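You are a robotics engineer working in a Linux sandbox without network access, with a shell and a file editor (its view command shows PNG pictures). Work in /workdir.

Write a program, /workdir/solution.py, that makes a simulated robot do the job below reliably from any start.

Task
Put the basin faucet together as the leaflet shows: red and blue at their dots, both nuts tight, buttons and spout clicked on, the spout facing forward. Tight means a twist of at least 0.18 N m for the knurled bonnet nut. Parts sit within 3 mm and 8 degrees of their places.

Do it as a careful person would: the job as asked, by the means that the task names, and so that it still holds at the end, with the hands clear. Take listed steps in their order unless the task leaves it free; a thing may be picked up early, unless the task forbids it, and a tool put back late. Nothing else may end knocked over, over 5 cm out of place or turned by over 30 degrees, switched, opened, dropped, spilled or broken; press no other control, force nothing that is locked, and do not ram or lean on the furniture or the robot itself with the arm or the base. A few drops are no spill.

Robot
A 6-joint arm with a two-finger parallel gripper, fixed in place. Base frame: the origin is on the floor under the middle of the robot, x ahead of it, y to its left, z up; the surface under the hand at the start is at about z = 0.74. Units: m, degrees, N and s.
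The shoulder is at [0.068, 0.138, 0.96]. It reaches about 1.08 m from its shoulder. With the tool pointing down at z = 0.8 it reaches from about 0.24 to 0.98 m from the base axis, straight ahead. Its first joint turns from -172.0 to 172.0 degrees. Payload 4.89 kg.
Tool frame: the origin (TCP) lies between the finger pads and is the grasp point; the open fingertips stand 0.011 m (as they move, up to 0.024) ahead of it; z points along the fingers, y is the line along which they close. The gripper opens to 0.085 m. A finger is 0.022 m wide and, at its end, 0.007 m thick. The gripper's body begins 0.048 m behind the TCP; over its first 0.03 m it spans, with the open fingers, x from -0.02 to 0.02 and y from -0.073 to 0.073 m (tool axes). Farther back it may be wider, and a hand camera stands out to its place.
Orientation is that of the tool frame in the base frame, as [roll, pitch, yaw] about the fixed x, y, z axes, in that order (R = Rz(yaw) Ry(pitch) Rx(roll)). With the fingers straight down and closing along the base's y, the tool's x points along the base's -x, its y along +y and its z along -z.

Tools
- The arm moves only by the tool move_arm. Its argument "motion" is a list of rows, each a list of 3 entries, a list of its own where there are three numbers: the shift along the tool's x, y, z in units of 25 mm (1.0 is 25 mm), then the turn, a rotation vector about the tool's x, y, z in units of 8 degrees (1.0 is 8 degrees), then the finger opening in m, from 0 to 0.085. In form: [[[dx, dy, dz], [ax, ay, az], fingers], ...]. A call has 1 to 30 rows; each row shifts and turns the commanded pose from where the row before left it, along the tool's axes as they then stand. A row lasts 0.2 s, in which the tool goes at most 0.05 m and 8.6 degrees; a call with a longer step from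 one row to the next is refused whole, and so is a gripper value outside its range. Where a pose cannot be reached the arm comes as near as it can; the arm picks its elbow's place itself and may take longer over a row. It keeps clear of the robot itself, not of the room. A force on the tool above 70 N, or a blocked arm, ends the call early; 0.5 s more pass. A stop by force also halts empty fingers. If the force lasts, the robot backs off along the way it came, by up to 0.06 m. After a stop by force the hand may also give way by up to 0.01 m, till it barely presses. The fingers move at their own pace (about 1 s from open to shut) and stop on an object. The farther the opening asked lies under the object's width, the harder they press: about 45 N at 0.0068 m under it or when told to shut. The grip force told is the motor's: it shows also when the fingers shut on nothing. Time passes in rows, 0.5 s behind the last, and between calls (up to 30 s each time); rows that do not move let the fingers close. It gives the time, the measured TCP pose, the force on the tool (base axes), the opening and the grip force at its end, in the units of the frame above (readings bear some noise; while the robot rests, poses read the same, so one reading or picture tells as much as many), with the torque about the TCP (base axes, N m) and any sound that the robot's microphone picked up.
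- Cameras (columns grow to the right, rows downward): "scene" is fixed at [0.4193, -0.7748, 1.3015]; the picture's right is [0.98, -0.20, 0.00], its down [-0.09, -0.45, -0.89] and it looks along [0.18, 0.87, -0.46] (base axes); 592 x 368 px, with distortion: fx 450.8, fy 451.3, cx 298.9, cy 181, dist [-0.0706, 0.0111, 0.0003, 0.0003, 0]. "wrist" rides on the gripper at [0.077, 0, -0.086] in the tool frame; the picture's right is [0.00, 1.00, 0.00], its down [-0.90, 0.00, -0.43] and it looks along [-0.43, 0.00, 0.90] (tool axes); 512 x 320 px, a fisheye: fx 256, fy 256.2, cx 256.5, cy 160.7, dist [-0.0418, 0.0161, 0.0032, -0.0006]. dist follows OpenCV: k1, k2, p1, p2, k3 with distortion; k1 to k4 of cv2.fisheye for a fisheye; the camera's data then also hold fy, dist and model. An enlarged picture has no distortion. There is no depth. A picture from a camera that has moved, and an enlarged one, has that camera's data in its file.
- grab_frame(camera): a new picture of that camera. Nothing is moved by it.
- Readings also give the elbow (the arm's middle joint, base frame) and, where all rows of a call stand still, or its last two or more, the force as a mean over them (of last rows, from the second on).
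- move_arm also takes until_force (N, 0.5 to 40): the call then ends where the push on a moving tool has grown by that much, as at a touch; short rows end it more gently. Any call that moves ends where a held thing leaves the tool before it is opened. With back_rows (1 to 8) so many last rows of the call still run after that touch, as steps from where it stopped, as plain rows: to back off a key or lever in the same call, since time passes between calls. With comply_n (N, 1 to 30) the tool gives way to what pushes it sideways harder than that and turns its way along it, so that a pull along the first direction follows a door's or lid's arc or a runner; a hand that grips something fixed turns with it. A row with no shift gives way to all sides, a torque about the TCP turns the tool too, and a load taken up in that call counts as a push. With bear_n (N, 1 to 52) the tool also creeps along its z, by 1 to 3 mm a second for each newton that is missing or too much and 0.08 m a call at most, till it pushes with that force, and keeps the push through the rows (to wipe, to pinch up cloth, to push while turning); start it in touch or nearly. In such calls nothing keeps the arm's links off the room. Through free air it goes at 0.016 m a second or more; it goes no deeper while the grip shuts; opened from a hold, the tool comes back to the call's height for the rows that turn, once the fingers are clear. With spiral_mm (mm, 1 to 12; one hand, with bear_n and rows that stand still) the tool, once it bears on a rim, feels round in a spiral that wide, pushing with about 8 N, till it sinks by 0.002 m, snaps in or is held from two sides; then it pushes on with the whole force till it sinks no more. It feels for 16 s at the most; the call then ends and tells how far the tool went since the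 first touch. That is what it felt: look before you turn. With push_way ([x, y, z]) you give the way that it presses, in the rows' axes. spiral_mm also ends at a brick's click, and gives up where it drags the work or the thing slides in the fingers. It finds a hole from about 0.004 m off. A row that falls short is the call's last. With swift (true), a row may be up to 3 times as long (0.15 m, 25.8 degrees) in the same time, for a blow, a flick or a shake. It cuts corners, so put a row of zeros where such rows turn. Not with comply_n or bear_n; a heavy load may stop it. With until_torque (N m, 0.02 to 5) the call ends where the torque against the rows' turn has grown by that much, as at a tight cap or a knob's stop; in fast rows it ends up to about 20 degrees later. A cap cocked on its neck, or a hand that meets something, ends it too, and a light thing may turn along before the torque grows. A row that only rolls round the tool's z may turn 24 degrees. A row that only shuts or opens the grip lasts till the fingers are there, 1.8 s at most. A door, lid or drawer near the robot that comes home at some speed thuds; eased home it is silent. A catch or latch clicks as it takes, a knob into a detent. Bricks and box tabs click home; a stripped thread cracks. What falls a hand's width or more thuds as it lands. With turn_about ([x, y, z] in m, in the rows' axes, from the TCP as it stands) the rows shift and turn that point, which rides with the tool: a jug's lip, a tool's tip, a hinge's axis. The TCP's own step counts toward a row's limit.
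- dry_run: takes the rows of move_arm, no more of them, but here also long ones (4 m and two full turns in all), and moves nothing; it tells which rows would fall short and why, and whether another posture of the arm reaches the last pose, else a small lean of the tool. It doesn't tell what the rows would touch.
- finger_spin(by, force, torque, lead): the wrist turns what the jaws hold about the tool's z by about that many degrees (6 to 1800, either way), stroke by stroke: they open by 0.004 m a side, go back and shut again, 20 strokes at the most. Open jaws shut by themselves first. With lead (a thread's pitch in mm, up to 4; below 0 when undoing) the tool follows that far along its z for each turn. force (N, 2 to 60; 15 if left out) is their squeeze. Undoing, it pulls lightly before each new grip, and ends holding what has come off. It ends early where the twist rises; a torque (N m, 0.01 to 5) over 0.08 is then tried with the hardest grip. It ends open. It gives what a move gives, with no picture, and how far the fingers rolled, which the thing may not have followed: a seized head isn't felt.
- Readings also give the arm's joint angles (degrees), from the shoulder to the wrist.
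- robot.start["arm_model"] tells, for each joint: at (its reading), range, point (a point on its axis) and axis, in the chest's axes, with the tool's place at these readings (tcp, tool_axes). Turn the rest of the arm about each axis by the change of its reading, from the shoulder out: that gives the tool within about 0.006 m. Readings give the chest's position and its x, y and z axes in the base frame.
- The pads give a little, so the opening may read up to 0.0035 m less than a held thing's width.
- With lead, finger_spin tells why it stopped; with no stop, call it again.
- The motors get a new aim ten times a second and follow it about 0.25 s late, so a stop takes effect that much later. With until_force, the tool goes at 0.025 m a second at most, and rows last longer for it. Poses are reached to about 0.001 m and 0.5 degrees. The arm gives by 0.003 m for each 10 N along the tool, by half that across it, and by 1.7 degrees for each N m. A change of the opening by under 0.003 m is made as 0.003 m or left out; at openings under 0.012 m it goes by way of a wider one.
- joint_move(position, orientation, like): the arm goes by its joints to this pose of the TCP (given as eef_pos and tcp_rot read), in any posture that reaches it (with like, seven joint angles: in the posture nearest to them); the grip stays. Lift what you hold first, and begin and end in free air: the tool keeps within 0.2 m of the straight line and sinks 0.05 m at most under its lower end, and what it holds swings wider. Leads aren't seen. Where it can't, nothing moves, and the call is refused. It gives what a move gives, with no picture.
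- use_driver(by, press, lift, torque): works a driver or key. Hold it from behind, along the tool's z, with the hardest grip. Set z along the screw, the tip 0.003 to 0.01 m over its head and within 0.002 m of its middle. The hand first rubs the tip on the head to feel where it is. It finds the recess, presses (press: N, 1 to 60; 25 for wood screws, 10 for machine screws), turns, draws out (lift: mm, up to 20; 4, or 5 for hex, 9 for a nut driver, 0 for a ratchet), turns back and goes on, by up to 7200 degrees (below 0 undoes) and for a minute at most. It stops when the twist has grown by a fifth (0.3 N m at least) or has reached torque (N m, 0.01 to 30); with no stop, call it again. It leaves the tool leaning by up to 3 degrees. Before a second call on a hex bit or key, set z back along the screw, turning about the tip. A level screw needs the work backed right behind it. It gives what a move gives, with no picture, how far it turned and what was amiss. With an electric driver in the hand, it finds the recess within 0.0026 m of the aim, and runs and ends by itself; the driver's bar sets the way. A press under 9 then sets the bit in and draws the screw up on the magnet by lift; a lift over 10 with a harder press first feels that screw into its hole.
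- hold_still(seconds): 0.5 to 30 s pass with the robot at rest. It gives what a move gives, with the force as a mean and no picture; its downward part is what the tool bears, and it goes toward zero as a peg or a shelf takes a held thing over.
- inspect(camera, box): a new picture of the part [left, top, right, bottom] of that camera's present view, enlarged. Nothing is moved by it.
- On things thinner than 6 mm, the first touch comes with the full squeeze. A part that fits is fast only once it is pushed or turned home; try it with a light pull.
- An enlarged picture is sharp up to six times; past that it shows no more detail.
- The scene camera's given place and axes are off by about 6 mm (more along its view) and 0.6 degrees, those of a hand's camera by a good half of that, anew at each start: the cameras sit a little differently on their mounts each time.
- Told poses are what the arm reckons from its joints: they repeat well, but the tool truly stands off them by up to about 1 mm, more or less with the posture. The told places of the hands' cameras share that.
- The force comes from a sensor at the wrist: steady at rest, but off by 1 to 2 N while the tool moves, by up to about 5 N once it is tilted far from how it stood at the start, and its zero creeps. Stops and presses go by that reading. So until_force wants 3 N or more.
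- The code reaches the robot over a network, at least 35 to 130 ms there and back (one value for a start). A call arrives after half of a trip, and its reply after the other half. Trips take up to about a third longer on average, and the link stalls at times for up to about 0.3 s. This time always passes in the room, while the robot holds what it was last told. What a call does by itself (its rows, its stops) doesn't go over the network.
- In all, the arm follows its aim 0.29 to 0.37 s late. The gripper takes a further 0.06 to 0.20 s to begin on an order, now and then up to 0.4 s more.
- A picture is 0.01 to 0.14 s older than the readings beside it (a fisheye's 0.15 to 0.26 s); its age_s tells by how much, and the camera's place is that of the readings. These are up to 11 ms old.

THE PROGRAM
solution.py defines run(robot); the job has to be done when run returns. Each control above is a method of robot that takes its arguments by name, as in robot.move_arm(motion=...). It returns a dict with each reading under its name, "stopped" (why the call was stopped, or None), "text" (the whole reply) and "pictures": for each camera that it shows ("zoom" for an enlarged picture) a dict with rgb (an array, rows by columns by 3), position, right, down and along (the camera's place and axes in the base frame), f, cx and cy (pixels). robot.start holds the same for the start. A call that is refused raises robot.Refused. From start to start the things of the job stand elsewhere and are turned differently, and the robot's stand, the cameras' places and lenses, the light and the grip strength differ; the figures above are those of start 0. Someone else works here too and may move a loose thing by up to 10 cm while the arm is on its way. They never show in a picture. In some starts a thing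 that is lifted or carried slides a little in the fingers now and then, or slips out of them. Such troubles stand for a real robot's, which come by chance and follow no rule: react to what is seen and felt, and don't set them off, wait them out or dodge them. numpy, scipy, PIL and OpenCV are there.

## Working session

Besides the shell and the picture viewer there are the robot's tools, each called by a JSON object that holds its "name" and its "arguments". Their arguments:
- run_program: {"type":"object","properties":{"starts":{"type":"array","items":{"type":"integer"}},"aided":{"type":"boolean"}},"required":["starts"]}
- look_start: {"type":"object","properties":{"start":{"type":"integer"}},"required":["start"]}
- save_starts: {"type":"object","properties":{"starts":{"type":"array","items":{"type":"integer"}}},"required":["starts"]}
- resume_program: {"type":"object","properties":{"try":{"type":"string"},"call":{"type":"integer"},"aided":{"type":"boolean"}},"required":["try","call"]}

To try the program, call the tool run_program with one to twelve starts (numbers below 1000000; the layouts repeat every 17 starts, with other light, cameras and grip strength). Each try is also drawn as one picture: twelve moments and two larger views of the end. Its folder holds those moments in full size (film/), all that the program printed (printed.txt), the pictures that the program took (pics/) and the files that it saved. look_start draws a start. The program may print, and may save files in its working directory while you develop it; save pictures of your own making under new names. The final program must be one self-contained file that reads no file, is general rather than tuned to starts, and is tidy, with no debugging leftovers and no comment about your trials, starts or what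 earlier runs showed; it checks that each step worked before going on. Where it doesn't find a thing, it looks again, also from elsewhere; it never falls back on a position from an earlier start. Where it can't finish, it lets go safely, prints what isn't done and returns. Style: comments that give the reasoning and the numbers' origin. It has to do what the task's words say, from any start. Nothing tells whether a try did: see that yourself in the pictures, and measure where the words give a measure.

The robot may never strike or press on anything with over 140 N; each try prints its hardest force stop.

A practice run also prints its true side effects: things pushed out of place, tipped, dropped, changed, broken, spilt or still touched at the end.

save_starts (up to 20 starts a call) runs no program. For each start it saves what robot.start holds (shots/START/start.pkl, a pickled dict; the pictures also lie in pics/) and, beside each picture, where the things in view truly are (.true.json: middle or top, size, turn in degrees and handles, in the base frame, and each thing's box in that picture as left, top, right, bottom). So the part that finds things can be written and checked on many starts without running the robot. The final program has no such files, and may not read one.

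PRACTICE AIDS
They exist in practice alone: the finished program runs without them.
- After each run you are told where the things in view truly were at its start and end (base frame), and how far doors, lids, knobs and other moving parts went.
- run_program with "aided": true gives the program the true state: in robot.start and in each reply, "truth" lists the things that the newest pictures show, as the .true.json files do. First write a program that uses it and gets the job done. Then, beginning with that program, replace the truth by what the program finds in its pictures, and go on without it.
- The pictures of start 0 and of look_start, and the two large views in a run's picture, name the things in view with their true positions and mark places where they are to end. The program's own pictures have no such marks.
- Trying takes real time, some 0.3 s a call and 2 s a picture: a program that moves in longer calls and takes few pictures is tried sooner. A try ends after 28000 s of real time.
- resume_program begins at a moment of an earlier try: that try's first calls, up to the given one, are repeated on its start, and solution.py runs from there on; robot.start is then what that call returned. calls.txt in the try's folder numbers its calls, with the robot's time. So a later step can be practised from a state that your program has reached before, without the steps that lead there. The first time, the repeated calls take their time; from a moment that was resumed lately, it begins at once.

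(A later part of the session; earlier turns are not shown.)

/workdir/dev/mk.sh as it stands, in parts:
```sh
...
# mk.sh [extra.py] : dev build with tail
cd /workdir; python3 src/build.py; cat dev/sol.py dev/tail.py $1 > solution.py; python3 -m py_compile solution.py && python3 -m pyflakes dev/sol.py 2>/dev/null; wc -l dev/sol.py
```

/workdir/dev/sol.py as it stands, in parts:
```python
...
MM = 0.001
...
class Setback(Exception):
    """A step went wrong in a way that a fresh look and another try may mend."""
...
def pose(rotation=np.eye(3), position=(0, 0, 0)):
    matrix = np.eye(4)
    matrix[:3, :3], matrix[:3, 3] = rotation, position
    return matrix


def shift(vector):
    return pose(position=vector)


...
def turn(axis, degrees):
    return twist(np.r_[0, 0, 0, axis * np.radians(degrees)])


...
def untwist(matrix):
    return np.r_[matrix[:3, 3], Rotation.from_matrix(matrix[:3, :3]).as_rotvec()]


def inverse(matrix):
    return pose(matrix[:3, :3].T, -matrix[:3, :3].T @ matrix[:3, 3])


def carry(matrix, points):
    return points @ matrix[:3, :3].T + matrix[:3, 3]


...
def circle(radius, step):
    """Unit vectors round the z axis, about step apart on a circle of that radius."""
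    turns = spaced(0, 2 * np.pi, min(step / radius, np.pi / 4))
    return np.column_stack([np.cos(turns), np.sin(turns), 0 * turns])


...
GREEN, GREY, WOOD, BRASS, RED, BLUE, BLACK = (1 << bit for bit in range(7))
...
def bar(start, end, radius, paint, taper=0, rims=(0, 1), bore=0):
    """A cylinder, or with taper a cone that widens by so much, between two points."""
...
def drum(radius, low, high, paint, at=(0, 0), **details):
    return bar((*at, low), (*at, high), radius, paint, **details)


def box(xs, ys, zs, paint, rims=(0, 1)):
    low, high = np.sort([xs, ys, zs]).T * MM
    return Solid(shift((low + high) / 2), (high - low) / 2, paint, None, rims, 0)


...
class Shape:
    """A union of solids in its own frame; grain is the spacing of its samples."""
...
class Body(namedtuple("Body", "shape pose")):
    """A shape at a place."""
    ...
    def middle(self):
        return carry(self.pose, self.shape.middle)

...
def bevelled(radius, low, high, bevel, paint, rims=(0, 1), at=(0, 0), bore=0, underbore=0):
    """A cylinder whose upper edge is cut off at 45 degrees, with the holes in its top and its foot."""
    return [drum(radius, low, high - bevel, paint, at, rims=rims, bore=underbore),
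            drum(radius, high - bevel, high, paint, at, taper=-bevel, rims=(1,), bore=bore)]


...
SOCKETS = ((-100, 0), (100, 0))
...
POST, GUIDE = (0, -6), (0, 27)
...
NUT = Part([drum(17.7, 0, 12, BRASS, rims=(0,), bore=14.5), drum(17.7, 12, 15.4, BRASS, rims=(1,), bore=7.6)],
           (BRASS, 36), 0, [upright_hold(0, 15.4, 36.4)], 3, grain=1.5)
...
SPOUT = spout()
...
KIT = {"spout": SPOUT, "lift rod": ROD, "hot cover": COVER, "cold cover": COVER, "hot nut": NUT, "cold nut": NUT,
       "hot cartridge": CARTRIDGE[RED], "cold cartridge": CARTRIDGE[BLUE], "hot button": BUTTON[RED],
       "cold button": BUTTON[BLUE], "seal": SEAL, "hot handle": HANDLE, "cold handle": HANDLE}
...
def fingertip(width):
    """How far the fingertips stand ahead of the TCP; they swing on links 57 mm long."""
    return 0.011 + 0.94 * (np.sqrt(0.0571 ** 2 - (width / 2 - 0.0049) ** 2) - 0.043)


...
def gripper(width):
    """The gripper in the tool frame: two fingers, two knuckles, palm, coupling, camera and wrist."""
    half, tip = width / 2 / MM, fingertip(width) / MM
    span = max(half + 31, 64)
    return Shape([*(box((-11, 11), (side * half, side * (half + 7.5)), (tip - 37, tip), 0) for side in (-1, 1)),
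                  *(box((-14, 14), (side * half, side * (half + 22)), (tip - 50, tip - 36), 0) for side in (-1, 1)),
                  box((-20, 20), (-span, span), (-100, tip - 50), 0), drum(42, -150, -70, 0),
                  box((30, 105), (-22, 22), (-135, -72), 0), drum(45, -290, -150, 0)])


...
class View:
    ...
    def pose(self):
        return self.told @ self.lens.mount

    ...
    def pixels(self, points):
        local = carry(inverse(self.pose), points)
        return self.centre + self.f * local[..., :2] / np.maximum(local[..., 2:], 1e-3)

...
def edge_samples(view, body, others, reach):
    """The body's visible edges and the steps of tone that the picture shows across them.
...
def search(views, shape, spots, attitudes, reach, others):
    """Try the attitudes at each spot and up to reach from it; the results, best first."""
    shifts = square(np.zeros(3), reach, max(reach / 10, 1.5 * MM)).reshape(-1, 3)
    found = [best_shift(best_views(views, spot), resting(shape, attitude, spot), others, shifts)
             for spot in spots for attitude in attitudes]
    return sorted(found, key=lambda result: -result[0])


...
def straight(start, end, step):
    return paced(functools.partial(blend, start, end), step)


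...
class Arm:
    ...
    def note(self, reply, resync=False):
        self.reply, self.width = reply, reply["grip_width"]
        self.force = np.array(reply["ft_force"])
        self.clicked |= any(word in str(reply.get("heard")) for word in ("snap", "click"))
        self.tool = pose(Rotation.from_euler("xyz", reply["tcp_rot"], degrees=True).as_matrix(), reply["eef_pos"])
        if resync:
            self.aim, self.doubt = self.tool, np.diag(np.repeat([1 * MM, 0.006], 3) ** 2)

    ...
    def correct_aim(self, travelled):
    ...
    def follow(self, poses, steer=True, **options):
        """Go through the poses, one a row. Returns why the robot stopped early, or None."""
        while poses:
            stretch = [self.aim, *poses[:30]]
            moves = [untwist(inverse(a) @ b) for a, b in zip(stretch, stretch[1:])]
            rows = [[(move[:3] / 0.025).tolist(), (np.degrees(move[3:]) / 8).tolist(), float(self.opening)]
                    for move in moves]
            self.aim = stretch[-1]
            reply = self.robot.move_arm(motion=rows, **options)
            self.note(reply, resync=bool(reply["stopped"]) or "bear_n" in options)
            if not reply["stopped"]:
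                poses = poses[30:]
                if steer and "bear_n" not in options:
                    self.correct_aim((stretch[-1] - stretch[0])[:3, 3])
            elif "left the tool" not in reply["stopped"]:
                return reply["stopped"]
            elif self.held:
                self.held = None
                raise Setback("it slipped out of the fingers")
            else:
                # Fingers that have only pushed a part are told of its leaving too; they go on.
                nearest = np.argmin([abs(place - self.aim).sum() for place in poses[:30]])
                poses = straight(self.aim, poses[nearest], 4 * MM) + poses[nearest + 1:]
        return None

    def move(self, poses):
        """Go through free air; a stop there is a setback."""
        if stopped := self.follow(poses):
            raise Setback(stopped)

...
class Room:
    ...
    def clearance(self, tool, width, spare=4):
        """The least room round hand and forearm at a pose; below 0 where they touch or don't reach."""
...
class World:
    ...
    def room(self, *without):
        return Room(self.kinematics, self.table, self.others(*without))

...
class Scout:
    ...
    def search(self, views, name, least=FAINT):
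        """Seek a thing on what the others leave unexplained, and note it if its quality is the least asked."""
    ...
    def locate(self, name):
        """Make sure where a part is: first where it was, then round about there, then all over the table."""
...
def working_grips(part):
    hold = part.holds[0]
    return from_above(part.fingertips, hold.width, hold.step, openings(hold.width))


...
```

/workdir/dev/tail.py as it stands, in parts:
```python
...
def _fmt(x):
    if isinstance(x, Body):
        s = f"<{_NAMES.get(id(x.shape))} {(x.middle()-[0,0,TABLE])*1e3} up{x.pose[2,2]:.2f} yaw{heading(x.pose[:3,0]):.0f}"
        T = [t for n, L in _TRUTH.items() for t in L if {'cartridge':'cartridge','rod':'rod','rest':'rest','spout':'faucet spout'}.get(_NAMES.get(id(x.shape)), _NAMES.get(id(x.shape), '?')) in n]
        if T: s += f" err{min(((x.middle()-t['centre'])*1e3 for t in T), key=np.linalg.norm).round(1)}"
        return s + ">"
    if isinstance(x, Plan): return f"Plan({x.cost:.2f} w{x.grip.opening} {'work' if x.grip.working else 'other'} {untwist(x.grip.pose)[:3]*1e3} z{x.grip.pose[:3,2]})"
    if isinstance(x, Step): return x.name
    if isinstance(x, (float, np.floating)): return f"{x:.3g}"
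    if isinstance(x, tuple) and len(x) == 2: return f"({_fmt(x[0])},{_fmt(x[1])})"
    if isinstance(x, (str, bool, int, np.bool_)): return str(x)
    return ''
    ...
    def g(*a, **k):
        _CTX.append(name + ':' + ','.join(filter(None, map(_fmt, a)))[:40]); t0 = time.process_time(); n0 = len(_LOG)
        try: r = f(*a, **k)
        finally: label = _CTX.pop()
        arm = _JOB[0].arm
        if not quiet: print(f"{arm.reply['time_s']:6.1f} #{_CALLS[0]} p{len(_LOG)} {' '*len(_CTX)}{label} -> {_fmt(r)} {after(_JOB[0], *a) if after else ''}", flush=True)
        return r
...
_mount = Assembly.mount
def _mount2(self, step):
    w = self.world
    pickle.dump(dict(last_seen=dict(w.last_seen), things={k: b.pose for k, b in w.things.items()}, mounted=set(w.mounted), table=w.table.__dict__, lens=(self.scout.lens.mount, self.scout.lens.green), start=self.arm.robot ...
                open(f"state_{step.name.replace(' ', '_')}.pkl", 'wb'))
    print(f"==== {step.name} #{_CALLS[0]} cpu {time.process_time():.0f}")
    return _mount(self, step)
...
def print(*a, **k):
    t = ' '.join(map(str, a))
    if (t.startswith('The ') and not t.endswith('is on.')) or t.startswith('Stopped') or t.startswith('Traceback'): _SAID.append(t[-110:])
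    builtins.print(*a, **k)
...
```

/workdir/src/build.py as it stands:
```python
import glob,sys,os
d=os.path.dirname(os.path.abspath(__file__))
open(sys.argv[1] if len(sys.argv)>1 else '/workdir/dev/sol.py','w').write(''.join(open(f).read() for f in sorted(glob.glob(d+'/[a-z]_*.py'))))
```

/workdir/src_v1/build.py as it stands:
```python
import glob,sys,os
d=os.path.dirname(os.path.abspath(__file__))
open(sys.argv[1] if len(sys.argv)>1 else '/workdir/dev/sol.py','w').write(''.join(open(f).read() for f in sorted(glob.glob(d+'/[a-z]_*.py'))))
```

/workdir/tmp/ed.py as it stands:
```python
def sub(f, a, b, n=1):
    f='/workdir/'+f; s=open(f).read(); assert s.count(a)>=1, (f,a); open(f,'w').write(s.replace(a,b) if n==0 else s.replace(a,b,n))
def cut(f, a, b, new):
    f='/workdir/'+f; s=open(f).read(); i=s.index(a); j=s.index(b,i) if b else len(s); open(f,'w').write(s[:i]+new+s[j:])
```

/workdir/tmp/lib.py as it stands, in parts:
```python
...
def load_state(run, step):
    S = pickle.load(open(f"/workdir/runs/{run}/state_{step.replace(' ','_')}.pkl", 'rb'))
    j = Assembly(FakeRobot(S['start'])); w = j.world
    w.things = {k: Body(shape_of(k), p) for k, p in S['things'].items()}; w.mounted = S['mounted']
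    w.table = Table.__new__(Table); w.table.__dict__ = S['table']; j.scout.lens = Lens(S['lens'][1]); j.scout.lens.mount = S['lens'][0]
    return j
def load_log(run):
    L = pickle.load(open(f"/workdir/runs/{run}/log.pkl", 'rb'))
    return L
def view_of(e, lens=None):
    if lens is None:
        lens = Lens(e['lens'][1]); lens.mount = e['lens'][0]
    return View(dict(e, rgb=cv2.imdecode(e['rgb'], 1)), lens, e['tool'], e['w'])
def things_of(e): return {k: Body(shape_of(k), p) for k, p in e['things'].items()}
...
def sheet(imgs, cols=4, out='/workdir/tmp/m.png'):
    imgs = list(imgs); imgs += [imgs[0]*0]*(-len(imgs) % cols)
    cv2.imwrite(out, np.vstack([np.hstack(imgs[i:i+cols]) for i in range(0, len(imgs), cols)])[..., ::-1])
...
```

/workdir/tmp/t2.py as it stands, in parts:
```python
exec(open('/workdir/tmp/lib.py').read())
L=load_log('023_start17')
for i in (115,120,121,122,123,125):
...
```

View /workdir/tmp/m.png

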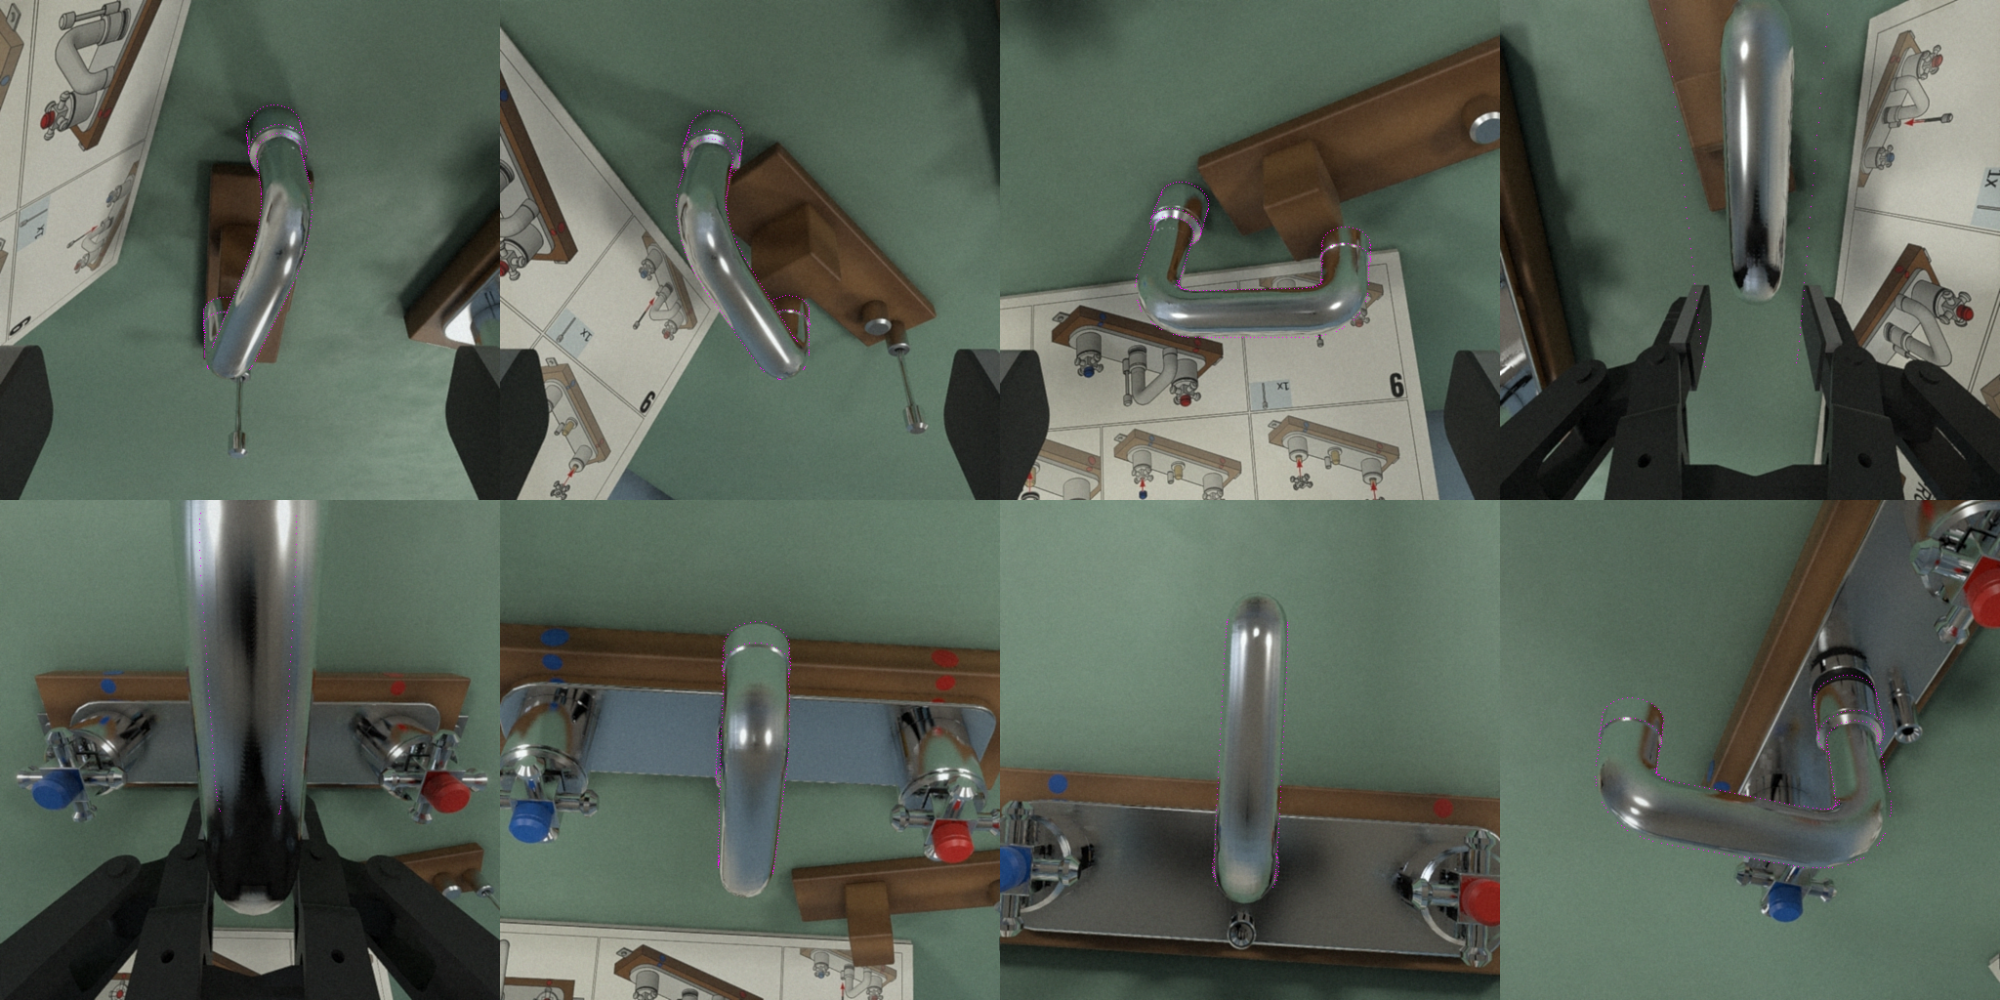

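```bash
cd /workdir; cat > tmp/t3.py <<'E'
exec(open('/workdir/tmp/lib.py').read())
L=load_log('023_start17')
def spout2(H=93,r=11.2,R1=26.5,R2=16,sock=27.8,bev=3.3,noz=(45.3,57.1),rn=12.3):
    quarter = np.linspace(0, np.pi / 2, 5)
    line = ([(0, 0, sock)] + [(R1 - R1 * np.cos(a), 0, H-R1 + R1 * np.sin(a)) for a in quarter]
            + [(100-R2 + R2 * np.sin(a), 0, H-R2 + R2 * np.cos(a)) for a in quarter] + [(100, 0, noz[1])])
    return Shape([*bevelled(15.2, 0, sock, bev, GREY, underbore=11.6), drum(rn, *noz, GREY, at=(100, 0)),
              *(bar(a, b, r, GREY, rims=()) for a, b in zip(line, line[1:]))],grain=2)
base=things_of(L[126])['base']
seat=base.pose@shift(np.r_[POST,43]*MM)@turn(Z,-90)
ims=[]
for i in range(125,132):
    e=L[i]; v=view_of(e); print(i, carry(inverse(seat),v.eye).round(2))
for i in (125,126,127,128,129,130):
    e=L[i]; v=view_of(e); img=cv2.imdecode(e['rgb'],1)
    b=Body(spout2(),seat); p=edge_samples(v,b,[],1e-3)[0]; px=v.pixels(p)
    c=(px.min(0)+px.max(0))/2; h=(px.max(0)-px.min(0)).max()/2+12
    k=660/(2*h); M=np.array([[k,0,-k*(c[0]-h)],[0,k,-k*(c[1]-h)]])
    im=cv2.warpAffine(img,M,(660,660),flags=cv2.INTER_CUBIC)
    for x,y in px*k+M[:,2]: cv2.circle(im,(int(round(x)),int(round(y))),1,(255,0,255),-1)
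    ims.append(im)
sheet(ims,3)
E
python3 tmp/t3.py
```

```text
125 [ 0.11 -0.2   0.26]
126 [-0.13 -0.11  0.25]
127 [0.06 0.02 0.34]
128 [ 0.11 -0.2   0.25]
129 [0.26 0.01 0.25]
130 [0.14 0.19 0.25]
131 [-0.11  0.14  0.25]
```

View /workdir/tmp/m.png

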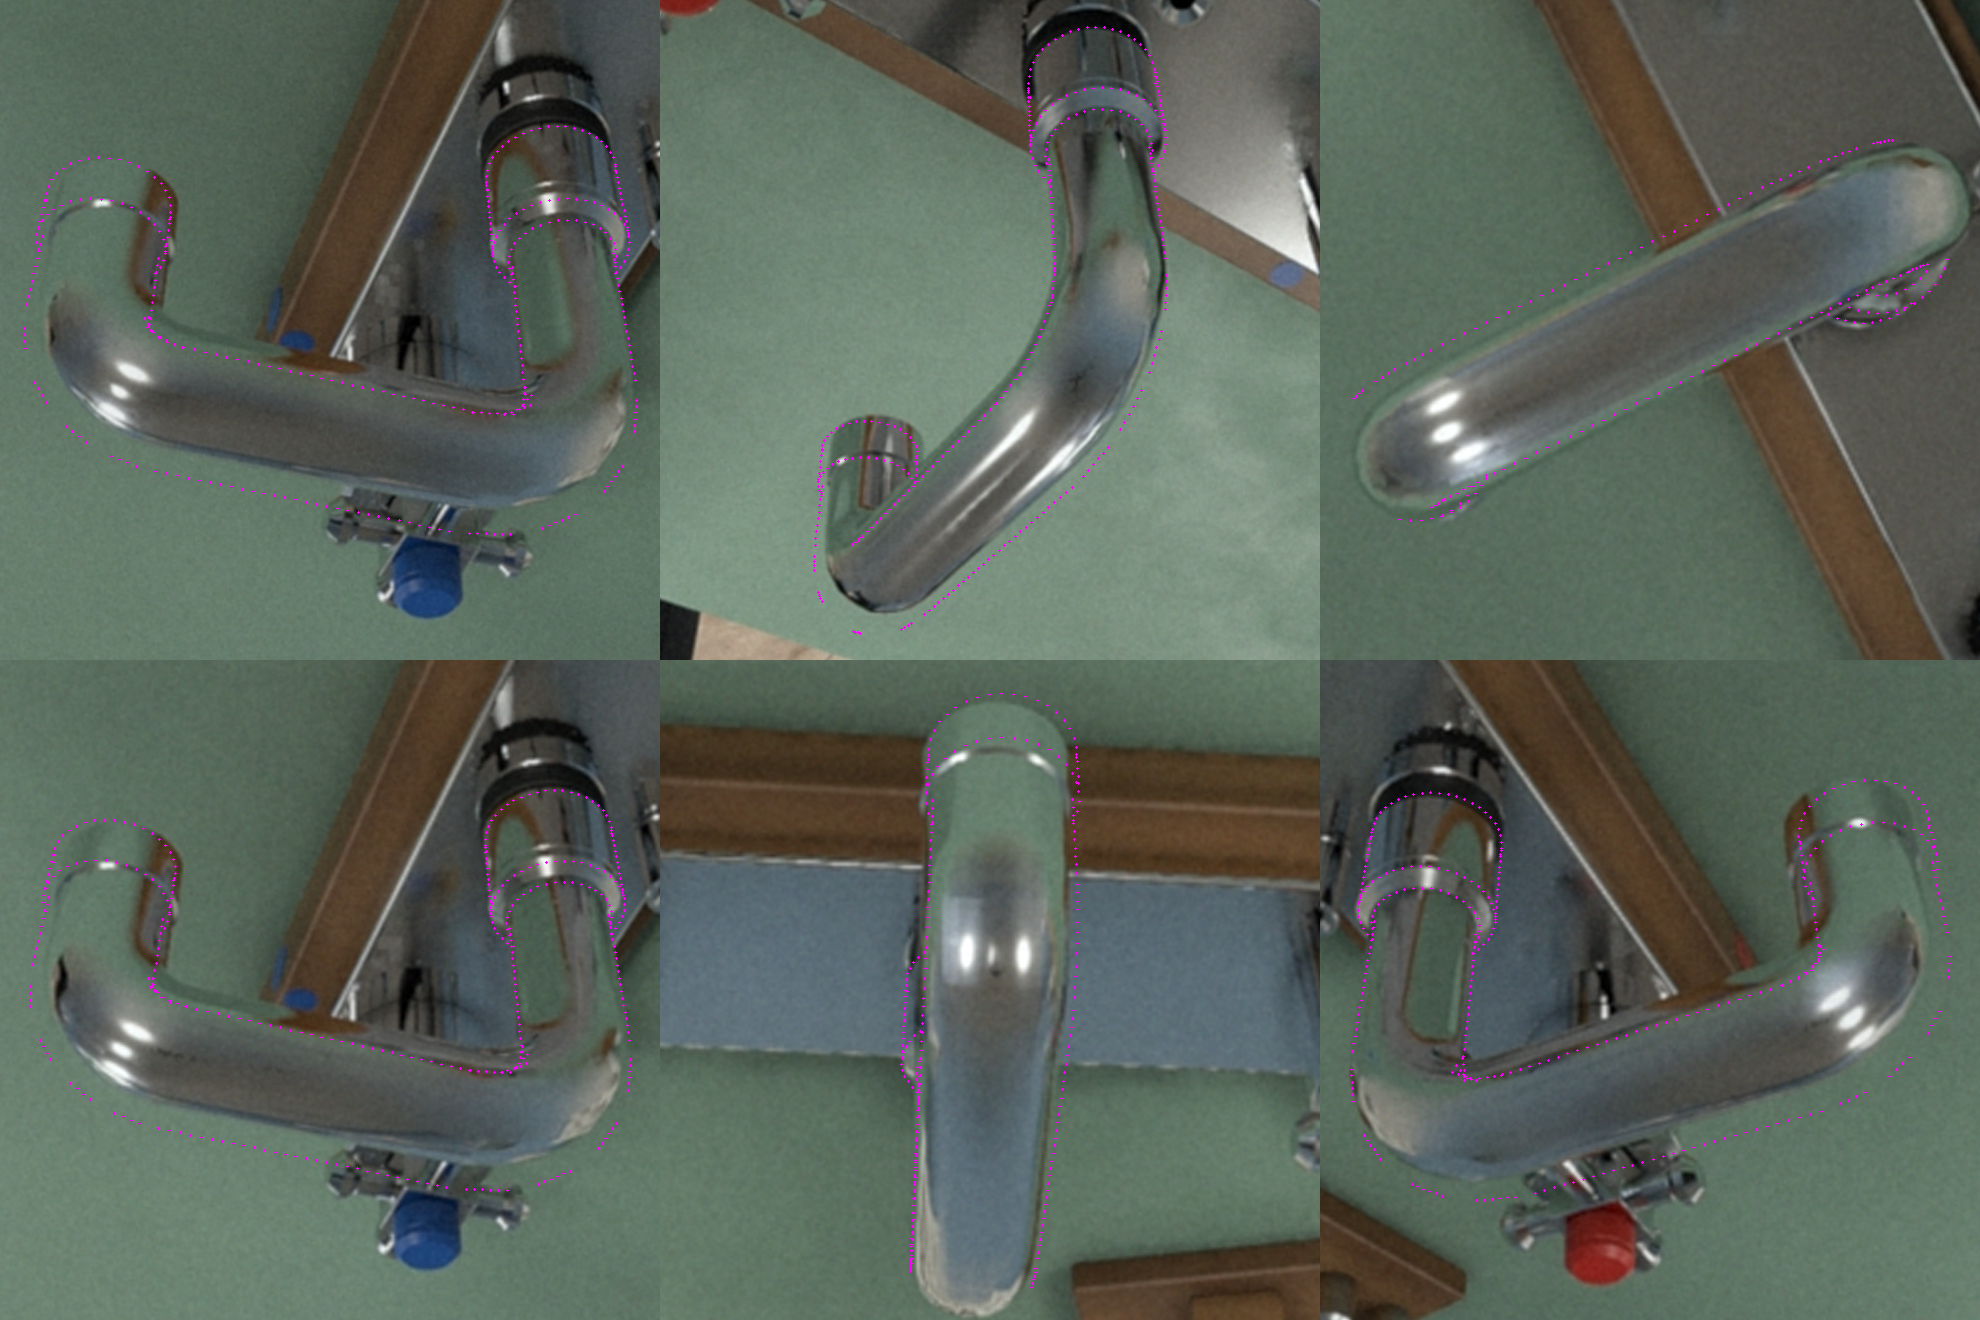

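```bash
cd /workdir; cat > tmp/t4.py <<'E'
import re,glob,numpy as np
for f in sorted(glob.glob('runs/02[23]_*/printed.txt')):
    L=[l for l in open(f) if l.strip()]
    out=[]
    for i,l in enumerate(L):
        if 'fit check_held' in l and 'fit check_held' in L[i+1]:
            a,b=[re.search(r'\(([\d.]+),<(\w+) .*up(\S+) yaw\S+(?: err\[(.*)\])?',x) for x in (l,L[i+1])]
            if not a or not a.group(4): continue
            ea,eb=[np.array(m.group(4).split(),float) for m in (a,b)]
            if np.linalg.norm(ea)>2.2 or float(b.group(1))>float(a.group(1))+0.08: out.append(f"   {a.group(2)} same {a.group(1)} {ea} | slid {b.group(1)} {eb} up{b.group(3)}")
    print(f, sum('fit check_held' in l for l in L)//2, 'slips', sum('left the tool' in l for l in L)); print('\n'.join(out))
E
python3 tmp/t4.py; ls tmp | tr '\n' ' '
```

```text
runs/022_start0/printed.txt 8 slips 0

runs/022_start1/printed.txt 14 slips 0
   cartridge same 0.79 [-0.5 -0.3 -0.1] | slid 0.871 [-0.5 -0.4  1. ] up1.00
   cover same 0.688 [ 0.9 -0.6 -0.2] | slid 0.867 [ 1.8 -1.2 -1.5] up1.00
   handle same 0.692 [-0.8 -2.7  4.1] | slid 0.811 [-0.3 -0.7  0.4] up1.00
   seal same 0.556 [-0.5  0.1 -0.2] | slid 0.639 [-0.1  2.1 -2.3] up1.00
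runs/022_start12/printed.txt 13 slips 3
   cartridge same 0.64 [-0.4  2.4 -1.1] | slid 0.676 [-0.4  2.4  1.9] up1.00
   cover same 0.726 [-0.5  0.9 -0.1] | slid 0.853 [-0.5  1.   0.5] up1.00
runs/022_start7/printed.txt 15 slips 3
   cartridge same 0.823 [-0.1  1.1  2.1] | slid 0.822 [-0.7  0.1 -0.1] up1.00
   spout same 0.365 [-2.   2.  -3.1] | slid 0.493 [-1.5  1.1 -2.7] up1.00
   rod same 0.827 [-1.7 -0.9 -1.4] | slid 0.822 [-1.3 -0.3 -0.3] up1.00
runs/023_start17/printed.txt 13 slips 0
   cartridge same 0.628 [-0.7  1.1 -1.2] | slid 0.807 [-0.2  0.9 -0. ] up1.00
   cartridge same 0.609 [-0.6  1.5 -0.6] | slid 0.744 [ 0.2 -0.6 -2.3] up1.00
   nut same 0.687 [-0.6  1.2 -0.7] | slid 0.86 [ 0.2  1.  -1.4] up1.00
   cover same 0.607 [-0.9  1.5  0. ] | slid 0.785 [0.  1.8 0.2] up1.00
   cover same 0.642 [0.  0.6 0. ] | slid 0.74 [-0.1  1.1  1.3] up1.00
   handle same 0.644 [0.4 0.7 0.1] | slid 0.808 [-0.   1.4 -0.3] up1.00
   handle same 0.667 [-0.2  0.2  0. ] | slid 0.788 [ 0.6  0.1 -0.6] up1.00
   button same 0.694 [-1.3  2.   0.3] | slid 0.711 [-1.1  1.5 -0.3] up0.99
   button same 0.663 [-1.3  2.1  0.1] | slid 0.683 [-1.2  2.   0.1] up0.99
   spout same 0.517 [ 0.1  1.5 -3.2] | slid 0.805 [-1.5  1.4 -8.8] up0.99
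runs/023_start19/printed.txt 23 slips 0
   nut same 0.761 [-0.2  0.8 -0.7] | slid 0.842 [ 0.   0.7 -0.6] up1.00
   nut same 0.335 [-0.5 -0.1 11.1] | slid 0.846 [ 0.   0.2 -0.1] up1.00
   nut same 0.725 [0.5 0.7 0. ] | slid 0.819 [ 0.6  0.4 -0.2] up1.00
runs/023_start20/printed.txt 17 slips 0
   spout same 0.532 [-8.   0.1 -4.7] | slid 0.618 [-4.7  0.5  3.4] up0.96
   spout same 0.672 [ 1.6  2.5 -3.8] | slid 0.78 [-0.1  2.9 -8.9] up0.01
   spout same 0.534 [-2.4  0.7 -4. ] | slid 0.561 [-4.4  1.6 -5.5] up1.00
runs/023_start21/printed.txt 20 slips 2
   cartridge same 0.732 [-0.6 -0.  -1. ] | slid 0.833 [-1.2 -0.2  0.3] up1.00
   nut same 0.707 [-0.4  0.7 -0.7] | slid 0.869 [-0.9  0.4 -1. ] up1.00
   nut same 0.782 [ 0.4  0.1 -0.5] | slid 0.88 [ 0.1 -0.2 -0.7] up1.00
   nut same 0.793 [-0.3  0.5 -1.1] | slid 0.883 [-0.6  0.3 -1.3] up1.00
   nut same 0.739 [-0.2  0.5  0.1] | slid 0.876 [-0.6  0.5 -0.3] up1.00
   nut same 0.803 [-0.2 -0.4 -0.4] | slid 0.892 [ 0.  -0.7  0.1] up1.00
   nut same 0.742 [-0.7 -0.2 -0.9] | slid 0.885 [-0.3 -0.5 -0.6] up1.00
runs/023_start22/printed.txt 26 slips 0
   nut same 0.721 [ 0.1  0.4 -0.5] | slid 0.877 [ 0.   1.  -1.1] up1.00
   nut same 0.805 [-0.3  0.3 -0.6] | slid 0.895 [-0.4  0.6 -1.1] up1.00
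   nut same 0.77 [0.  0.4 0.1] | slid 0.892 [ 0.   0.8 -0.5] up1.00
   nut same 0.814 [-0.1  0.2  0.1] | slid 0.899 [-0.2  0.5 -0.3] up1.00
   nut same 0.771 [-0.1  0.4 -0.4] | slid 0.892 [-0.2  0.7 -0.6] up1.00
   nut same 0.757 [-0.5  0.3 -0.4] | slid 0.895 [-0.6  0.6 -1.1] up1.00
runs/023_start23/printed.txt 27 slips 0
   nut same 0.706 [-0.8  0.9  0.3] | slid 0.807 [-0.3  0.3 -0.7] up1.00
   nut same 0.655 [-1.   0.5  0.1] | slid 0.814 [-0.5 -0.3 -0.8] up1.00
   nut same 0.679 [-1.   0.9 -0.4] | slid 0.808 [-0.5  0.2 -1.3] up1.00
   nut same 0.713 [-0.6  0.3 -0.5] | slid 0.799 [-0.2 -0.3 -1.6] up1.00
   nut same 0.736 [-0.5  0.9 -0.1] | slid 0.82 [ 0.   0.3 -1.1] up1.00
   nut same 0.738 [-0.4  0.3 -0.2] | slid 0.819 [-0.1 -0.2 -1. ] up1.00
   nut same 0.723 [-1.   0.8  0.2] | slid 0.815 [-0.8  0.4 -0.3] up1.00
   nut same 0.737 [-0.4  0.4 -0.2] | slid 0.827 [ 0.1 -0.2 -1. ] up1.00
   nut same 0.722 [-0.5  1.3 -0.4] | slid 0.822 [ 0.2  0.6 -1.7] up1.00
   nut same 0.631 [-1.3  0.8  0.1] | slid 0.814 [-0.9  0.  -1.2] up1.00
   nut same 0.707 [-0.6  0.4 -0.3] | slid 0.829 [-0.1 -0.2 -1.1] up1.00
runs/023_start35/printed.txt 18 slips 6
   nut same 0.814 [-0.8  0.5  0.1] | slid 0.896 [-0.9  0.8 -0.1] up1.00
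   nut same 0.773 [ 0.  -0.3 -0.6] | slid 0.884 [-0.2 -0.  -0.7] up1.00
   cover same 0.763 [ 0.1  0.3 -0.7] | slid 0.899 [-0.3  0.4 -0.8] up1.00
   button same 0.749 [ 0.1 -0.4 -0.3] | slid 0.883 [-0.3 -0.1 -0.2] up1.00
   button same 0.748 [-0.5 -0.5 -0.5] | slid 0.885 [-0.2  0.  -1.4] up1.00
   spout same 0.434 [-3.4  5.6 -3. ] | slid 0.65 [-1.9  3.  -3.5] up-0.02
   spout same 0.472 [ 0.7 -0.1 -5.8] | slid 0.505 [ -1.7   0.3 -13.7] up0.96
   spout same 0.582 [ 0.6  2.4 -3.8] | slid 0.679 [ 1.3 -1.3 -9.3] up1.00
runs/023_start46/printed.txt 0 slips 0

a.py b.py c.py c1.py c2.py cal7.npy cal7.pkl data.py dims.py ed.py hough.py lib.py m.png m1.png m2.py mont.py o1.txt o2.txt s0.png s1.png s10.png s11.png s12.png s2.png s4.png s5.png s6.png s7.png s8.png s9.png sheet.py sheet_scene0.png sheet_scene1.png sheet_wrist0.png sheet_wrist1.png t.py t1.py t2.py t3.py t4.py w0.pkl w1.pkl w10.pkl w11.pkl w12.pkl w13.pkl w14.pkl w15.pkl w16.pkl w2.pkl w3.pkl w4.pkl w5.pkl w6.pkl w7.pkl w8.pkl w9.pkl 
```

```bash
cd /workdir; cat > tmp/e1.py <<'E'
exec(open('/workdir/tmp/ed.py').read())
cut('src/e_arm.py','        while poses:\n','    def move(','''        while poses:
            # A correction of the aim may have made the first step too long for one row.
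            poses = straight(self.aim, poses[0], 0.045) + poses[1:]
            stretch = [self.aim, *poses[:30]]
            moves = [untwist(inverse(a) @ b) for a, b in zip(stretch, stretch[1:])]
            rows = [[(move[:3] / 0.025).tolist(), (np.degrees(move[3:]) / 8).tolist(), float(self.opening)]
                    for move in moves]
            reply = self.robot.move_arm(motion=rows, **options)
            self.aim, bearing = stretch[-1], "bear_n" in options
            self.note(reply, resync=bool(reply["stopped"]) or bearing)
            if not reply["stopped"]:
                poses = poses[30:]
                if steer and not bearing:
                    self.correct_aim((stretch[-1] - stretch[0])[:3, 3])
            elif "left the tool" in reply["stopped"] and self.held:
                self.held = None
                raise Setback("it slipped out of the fingers")
            elif "left the tool" in reply["stopped"] and not bearing:
                # Fingers that have only pushed a part are told of its leaving too; they go on.
                poses = poses[np.argmin([abs(place - self.aim).sum() for place in poses[:30]]):]
            else:
                return reply["stopped"]
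        return None

''')
cut('src/b_things.py','    """The gripper in the tool frame',None,'''    """The gripper in the tool frame: two fingers, their knuckles and links, palm, coupling, camera and wrist."""
    half, tip = width / 2 / MM, fingertip(width) / MM
    span = max(half + 31, 64)
    limbs = ((11, half, half + 7.5, tip - 37, tip), (14, half, half + 22, tip - 50, tip - 36), (20, 8, span, -50, tip - 50))
    return Shape([*(box((-x, x), (side * inner, side * outer), zs, 0) for x, inner, outer, *zs in limbs for side in (-1, 1)),
                  box((-20, 20), (-span, span), (-100, -48), 0), drum(42, -150, -70, 0),
                  box((30, 105), (-22, 22), (-135, -72), 0), drum(45, -290, -150, 0)])
''')
sub('dev/tail.py','''s += f" err{min(((x.middle()-t['centre'])*1e3 for t in T), key=np.linalg.norm).round(1)}"''','''s += f" err{min((((carry(x.pose, np.array([0.0485, 0, 0.052])) if x.shape is SPOUT else x.middle())-t['centre'])*1e3 for t in T), key=np.linalg.norm).round(1)}"''')
sub('dev/tail.py','''def _mount2(self, step):
    w = self.world
''','''def _dump(self, name):
    w = self.world
''')
sub('dev/tail.py','''{step.name.replace(' ', '_')}.pkl", 'wb'))
''','''{name.replace(' ', '_')}.pkl", 'wb'))
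def _mount2(self, step):
    _dump(self, step.name)
''')
E
python3 tmp/e1.py; cat > dev/x_open.py <<'E'
def _HOOK(j):
    _dump(j, 'open')
    miss = [n for n in KIT if n not in j.world.things]
    print('The missing', miss, [n for n in KIT if n in j.world.things and 'err' in _fmt(j.world.things[n]) and np.linalg.norm(np.array(_fmt(j.world.things[n]).split('err[')[1][:-2].split(), float)) > 6])
    try: j.scout.locate('spout')
    except Setback as e: print('The spout', e)
    _dump(j, 'spout')
    print('The', _fmt(j.world.things.get('spout')))
E
dev/mk.sh dev/x_open.py; grep -n "def fingertip" -A3 dev/sol.py; python3 - <<'E'
exec(open('/workdir/tmp/lib.py').read())
j=load_state('023_start21','hot nut'); w=j.world
seat=w.things['base'].pose@shift(np.r_[SOCKETS[0],44.4]*MM)
print([round(w.room('hot nut').clearance(seat@g.pose,round(g.width,3))*1e3,1) for g in working_grips(NUT)[:24:3]])
E
```

```text
1835 dev/sol.py
392:def fingertip(width):
393-    """How far the fingertips stand ahead of the TCP; they swing on links 57 mm long."""
394-    return 0.011 + 0.94 * (np.sqrt(0.0571 ** 2 - (width / 2 - 0.0049) ** 2) - 0.043)
395-
--
1030:    def fingertips(self):
1031-        return carry(self.tool, fingertip(self.width) * Z)
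1032-
1033-    def grip(self, opening):
[np.float64(3.7), np.float64(3.7), np.float64(3.7), np.float64(3.7), np.float64(3.7), np.float64(3.7), np.float64(3.7), np.float64(3.7)]
```

{"name": "run_program", "arguments": {"starts": [170,171,172,173,174,175,176,177,178], "aided": true}}

```text
start 170: the program ran to its end; ended at 188 s after 96 calls; force stops 0; side effects: none; picture: runs/024_start170/film.png
truly, at the start (base frame, m): red valve cartridge middle [0.763, 0.181, 0.77], turned -2.0 degrees; chrome valve cover middle [0.661, 0.695, 0.76], turned 68.0 degrees; cross handle middle [0.702, 0.522, 0.748], turned -14.0 degrees; blue valve cartridge middle [0.432, 0.444, 0.77], turned 22.0 degrees; chrome valve cover middle [0.837, -0.281, 0.76], turned 115.0 degrees; cross handle middle [0.774, -0.134, 0.748], turned 95.0 degrees; black spout seal middle [0.854, -0.131, 0.744], turned -157.0 degrees; drain lift rod middle [0.76, 0.459, 0.793], turned -65.0 degrees; knurled bonnet nut middle [0.49, 0.527, 0.748], turned 145.0 degrees; red index button middle [0.563, 0.43, 0.746], turned -32.0 degrees; knurled bonnet nut middle [0.724, -0.003, 0.748], turned 49.0 degrees; blue index button middle [0.812, 0.126, 0.746], turned 78.0 degrees; faucet spout middle [0.833, 0.315, 0.799], turned -169.0 degrees
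truly, at the end (base frame, m): red valve cartridge middle [0.763, 0.181, 0.77], turned -2.0 degrees; chrome valve cover middle [0.661, 0.695, 0.76], turned 68.0 degrees; cross handle middle [0.702, 0.522, 0.748], turned -14.0 degrees; blue valve cartridge middle [0.432, 0.444, 0.77], turned 22.0 degrees; chrome valve cover middle [0.837, -0.281, 0.76], turned 115.0 degrees; cross handle middle [0.774, -0.134, 0.748], turned 95.0 degrees; black spout seal middle [0.854, -0.131, 0.744], turned -157.0 degrees; drain lift rod middle [0.76, 0.459, 0.793], turned -65.0 degrees; knurled bonnet nut middle [0.49, 0.527, 0.748], turned 145.0 degrees; red index button middle [0.563, 0.43, 0.746], turned -32.0 degrees; knurled bonnet nut middle [0.724, -0.003, 0.748], turned 49.0 degrees; blue index button middle [0.812, 0.126, 0.746], turned 78.0 degrees; faucet spout middle [0.833, 0.315, 0.799], turned -169.0 degrees; leaflet middle [1.013, 0.223, 0.873], turned -80.0 degrees; spout rest middle [0.795, 0.383, 0.768], turned -65.0 degrees
                                                                                                                                                                                                                                                                                                                                                                                                                                                                                                                                                                                                                                                                                                                                                                                                                                                                                                                                                                                                                                                                                                                                                                                                                                                                                                                                                                                                       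                                                                                                                                                                                                                                                                                                                                                                                                                                                                                                                                                                                                                                                                                                                                                                                                                                                                                                                                                                                                                                                      
The missing [] []; The <spout [833.24 314.45  54.99] up0.99 yaw102 err[ 0.3 -0.8 -2.8]>
END mounted 0 t 187.5 calls 96 pics 32 cpu 73

start 171: the program ran to its end; ended at 177 s after 92 calls; force stops 0; side effects: none; picture: runs/024_start171/film.png
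truly, at the start (base frame, m): red valve cartridge middle [0.465, 0.527, 0.77], turned 21.0 degrees; chrome valve cover middle [0.314, 0.857, 0.76], turned 149.0 degrees; cross handle middle [0.371, 0.429, 0.748], turned -3.0 degrees; blue valve cartridge middle [0.241, 0.566, 0.77], turned -153.0 degrees; chrome valve cover middle [0.745, 0.634, 0.76], turned 161.0 degrees; cross handle middle [0.813, 0.458, 0.748], turned 50.0 degrees; black spout seal middle [0.667, 0.484, 0.744], turned -124.0 degrees; drain lift rod middle [0.404, 0.798, 0.793], turned -5.0 degrees; knurled bonnet nut middle [0.187, 0.701, 0.748], turned 145.0 degrees; red index button middle [0.403, 0.55, 0.746], turned 152.0 degrees; knurled bonnet nut middle [0.922, 0.597, 0.748], turned -37.0 degrees; blue index button middle [0.798, 0.551, 0.746], turned 16.0 degrees; faucet spout middle [0.443, 0.863, 0.758], turned 70.0 degrees
truly, at the end (base frame, m): red valve cartridge middle [0.465, 0.527, 0.77], turned 21.0 degrees; chrome valve cover middle [0.314, 0.857, 0.76], turned 149.0 degrees; cross handle middle [0.371, 0.429, 0.748], turned -3.0 degrees; blue valve cartridge middle [0.241, 0.566, 0.77], turned -153.0 degrees; chrome valve cover middle [0.745, 0.634, 0.76], turned 161.0 degrees; cross handle middle [0.813, 0.458, 0.748], turned 50.0 degrees; black spout seal middle [0.667, 0.484, 0.744], turned -124.0 degrees; drain lift rod middle [0.404, 0.798, 0.793], turned -5.0 degrees; knurled bonnet nut middle [0.187, 0.701, 0.748], turned 145.0 degrees; red index button middle [0.403, 0.55, 0.746], turned 152.0 degrees; knurled bonnet nut middle [0.922, 0.597, 0.748], turned -37.0 degrees; blue index button middle [0.798, 0.551, 0.746], turned 16.0 degrees; faucet spout middle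 [0.443, 0.863, 0.758], turned 70.0 degrees; spout rest middle [0.488, 0.79, 0.768], turned -5.0 degrees; leaflet middle [0.843, 0.873, 0.873], turned -13.0 degrees
                                                                                                                                                                                                                                                                                                                                                                                                                                                                                                                                                                                                                                                                                                                                                                                                                                                                                                                                                                                                                                                                                                                                                                                                                                                                                                                                                                                                                                                                                                                                                                                                                                                                                                                                                                                                                                                                                                                                                                                                                                                                                                                                                                                                                                                                                                                           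                                                                                                                                   
The missing [] []; The <spout [443.3  864.28  14.87] up0.17 yaw14 err[ 0.6  0.1 -2.9]>
END mounted 0 t 176.8 calls 92 pics 30 cpu 46

start 172: the program ran to its end; ended at 179 s after 90 calls; force stops 0; side effects: none; picture: runs/024_start172/film.png
truly, at the start (base frame, m): red valve cartridge middle [0.746, 0.441, 0.77], turned 50.0 degrees; chrome valve cover middle [0.095, 0.629, 0.76], turned -65.0 degrees; cross handle middle [0.193, 0.44, 0.748], turned -142.0 degrees; blue valve cartridge middle [0.346, 0.767, 0.77], turned 101.0 degrees; chrome valve cover middle [0.604, 0.535, 0.76], turned -89.0 degrees; cross handle middle [0.705, 0.238, 0.748], turned -93.0 degrees; black spout seal middle [0.609, 0.274, 0.744], turned 139.0 degrees; drain lift rod middle [0.262, 0.671, 0.793], turned -25.0 degrees; knurled bonnet nut middle [0.071, 0.443, 0.748], turned 78.0 degrees; red index button middle [0.248, 0.546, 0.746], turned 127.0 degrees; knurled bonnet nut middle [0.678, 0.489, 0.748], turned -30.0 degrees; blue index button middle [0.534, 0.526, 0.746], turned -132.0 degrees; faucet spout middle [0.366, 0.615, 0.76], turned -26.0 degrees; spout rest middle [0.338, 0.635, 0.768], turned -25.0 degrees
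truly, at the end (base frame, m): red valve cartridge middle [0.746, 0.441, 0.77], turned 50.0 degrees; chrome valve cover middle [0.095, 0.629, 0.76], turned -65.0 degrees; cross handle middle [0.193, 0.44, 0.748], turned -142.0 degrees; blue valve cartridge middle [0.346, 0.767, 0.77], turned 101.0 degrees; chrome valve cover middle [0.604, 0.535, 0.76], turned -89.0 degrees; cross handle middle [0.705, 0.238, 0.748], turned -93.0 degrees; black spout seal middle [0.609, 0.274, 0.744], turned 139.0 degrees; drain lift rod middle [0.262, 0.671, 0.793], turned -25.0 degrees; knurled bonnet nut middle [0.071, 0.443, 0.748], turned 78.0 degrees; red index button middle [0.248, 0.546, 0.746], turned 127.0 degrees; knurled bonnet nut middle [0.678, 0.489, 0.748], turned -30.0 degrees; blue index button middle [0.534, 0.526, 0.746], turned -132.0 degrees; faucet spout middle [0.366, 0.615, 0.76], turned -26.0 degrees; spout rest middle [0.338, 0.635, 0.768], turned -25.0 degrees; leaflet middle [0.76, 0.69, 0.873], turned -19.0 degrees
                                                                                                                                                                                                                                                                                                                                                                                                                                                                                                                                                                                                                                                                                                                                                                                                                                                                                                                                                                                                                                                                                                                                                                                                                                                                                                                                                                                                        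                                                                                                                                                                                                                                                                                                                                                                                                                                                                                                                                                                                                                                                                                                                                                                                                                                                                                                                                                                                                                                                    
The missing [] []; The <spout [369.28 614.53  18.  ] up0.12 yaw-111 err[ 2.1  0.  -1.8]>
END mounted 0 t 178.8 calls 90 pics 30 cpu 54

start 173: the program ran to its end; ended at 181 s after 91 calls; force stops 0; side effects: none; picture: runs/024_start173/film.png
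truly, at the start (base frame, m): red valve cartridge middle [0.745, 0.754, 0.77], turned -76.0 degrees; chrome valve cover middle [0.156, 0.887, 0.76], turned -6.0 degrees; cross handle middle [-0.045, 0.652, 0.748], turned 48.0 degrees; blue valve cartridge middle [0.075, 0.678, 0.77], turned -164.0 degrees; chrome valve cover middle [0.77, 0.561, 0.76], turned 124.0 degrees; cross handle middle [0.613, 0.856, 0.748], turned -131.0 degrees; black spout seal middle [0.301, 0.546, 0.744], turned 60.0 degrees; drain lift rod middle [0.343, 0.863, 0.793], turned -20.0 degrees; knurled bonnet nut middle [0.154, 0.496, 0.748], turned 156.0 degrees; red index button middle [0.183, 0.668, 0.746], turned 133.0 degrees; knurled bonnet nut middle [0.625, 0.493, 0.748], turned 72.0 degrees; blue index button middle [0.678, 0.657, 0.746], turned -66.0 degrees; faucet spout middle [0.465, 0.803, 0.779], turned -98.0 degrees
truly, at the end (base frame, m): red valve cartridge middle [0.745, 0.754, 0.77], turned -76.0 degrees; chrome valve cover middle [0.156, 0.887, 0.76], turned -6.0 degrees; cross handle middle [-0.045, 0.652, 0.748], turned 48.0 degrees; blue valve cartridge middle [0.075, 0.678, 0.77], turned -164.0 degrees; chrome valve cover middle [0.77, 0.561, 0.76], turned 124.0 degrees; cross handle middle [0.613, 0.856, 0.748], turned -131.0 degrees; black spout seal middle [0.301, 0.546, 0.744], turned 60.0 degrees; drain lift rod middle [0.343, 0.863, 0.793], turned -20.0 degrees; knurled bonnet nut middle [0.154, 0.496, 0.748], turned 156.0 degrees; red index button middle [0.183, 0.668, 0.746], turned 133.0 degrees; knurled bonnet nut middle [0.625, 0.493, 0.748], turned 72.0 degrees; blue index button middle [0.678, 0.657, 0.746], turned -66.0 degrees; faucet spout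 middle [0.465, 0.803, 0.779], turned -98.0 degrees; spout rest middle [0.422, 0.834, 0.768], turned -20.0 degrees; leaflet middle [0.575, 1.035, 0.873], turned -4.0 degrees
                                                                                                                                                                                                                                                                                                                                                                                                                                                                                                                                                                                                                                                                                                                                                                                                                                                                                                                                                                                                                                                                                                                                                                                                                                                                                                                                                                                                                                                                                                                                                                                                                                                                                                                                                                                                                                                                                                                                                                                                                                                                                                                                                                                                                                                                                                                  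                                                                                                                                           
The missing [] []; The <spout [467.32 802.58  35.53] up0.95 yaw174 err[ 2.  -0.2 -2.3]>
END mounted 0 t 180.5 calls 91 pics 30 cpu 77

start 174: the program ran to its end; ended at 183 s after 91 calls; force stops 0; side effects: none; picture: runs/024_start174/film.png
truly, at the start (base frame, m): red valve cartridge middle [0.496, 0.501, 0.77], turned 60.0 degrees; chrome valve cover middle [0.181, 0.815, 0.76], turned 172.0 degrees; cross handle middle [0.293, 0.869, 0.748], turned -156.0 degrees; blue valve cartridge middle [0.358, 0.574, 0.77], turned -76.0 degrees; chrome valve cover middle [0.851, 0.625, 0.76], turned 35.0 degrees; cross handle middle [0.941, 0.414, 0.748], turned -77.0 degrees; black spout seal middle [0.643, 0.461, 0.744], turned 43.0 degrees; drain lift rod middle [0.524, 0.687, 0.793], turned -15.0 degrees; knurled bonnet nut middle [0.343, 0.488, 0.748], turned -1.0 degrees; red index button middle [0.46, 0.768, 0.746], turned -146.0 degrees; knurled bonnet nut middle [0.858, 0.45, 0.748], turned 89.0 degrees; blue index button middle [0.815, 0.501, 0.746], turned -84.0 degrees; faucet spout middle [0.601, 0.749, 0.76], turned 45.0 degrees
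truly, at the end (base frame, m): red valve cartridge middle [0.496, 0.501, 0.77], turned 60.0 degrees; chrome valve cover middle [0.181, 0.815, 0.76], turned 172.0 degrees; cross handle middle [0.293, 0.869, 0.748], turned -156.0 degrees; blue valve cartridge middle [0.358, 0.574, 0.77], turned -76.0 degrees; chrome valve cover middle [0.851, 0.625, 0.76], turned 35.0 degrees; cross handle middle [0.941, 0.414, 0.748], turned -77.0 degrees; black spout seal middle [0.643, 0.461, 0.744], turned 43.0 degrees; drain lift rod middle [0.524, 0.687, 0.793], turned -15.0 degrees; knurled bonnet nut middle [0.343, 0.488, 0.748], turned -1.0 degrees; red index button middle [0.46, 0.768, 0.746], turned -146.0 degrees; knurled bonnet nut middle [0.858, 0.45, 0.748], turned 89.0 degrees; blue index button middle [0.815, 0.501, 0.746], turned -84.0 degrees; faucet spout middle [0.601, 0.749, 0.76], turned 45.0 degrees; spout rest middle [0.606, 0.665, 0.768], turned -15.0 degrees; leaflet middle [0.823, 0.887, 0.873], turned -10.0 degrees
                                                                                                                                                                                                                                                                                                                                                                                                                                                                                                                                                                                                                                                                                                                                                                                                                                                                                                                                                                                                                                                                                                                                                                                                                                                                                                                                                                                                           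                                                                                                                                                                                                                                                                                                                                                                                                                                                                                                                                                                                                                                                                                                                                                                                                                                                                                                                                                                                                                                                 
The missing [] []; The <spout [599.38 748.25  18.61] up-0.25 yaw135 err[-0.7  0.1 -1.7]>
END mounted 0 t 182.4 calls 91 pics 30 cpu 55

start 175: the program ran to its end; ended at 177 s after 87 calls; force stops 0; side effects: none; picture: runs/024_start175/film.png
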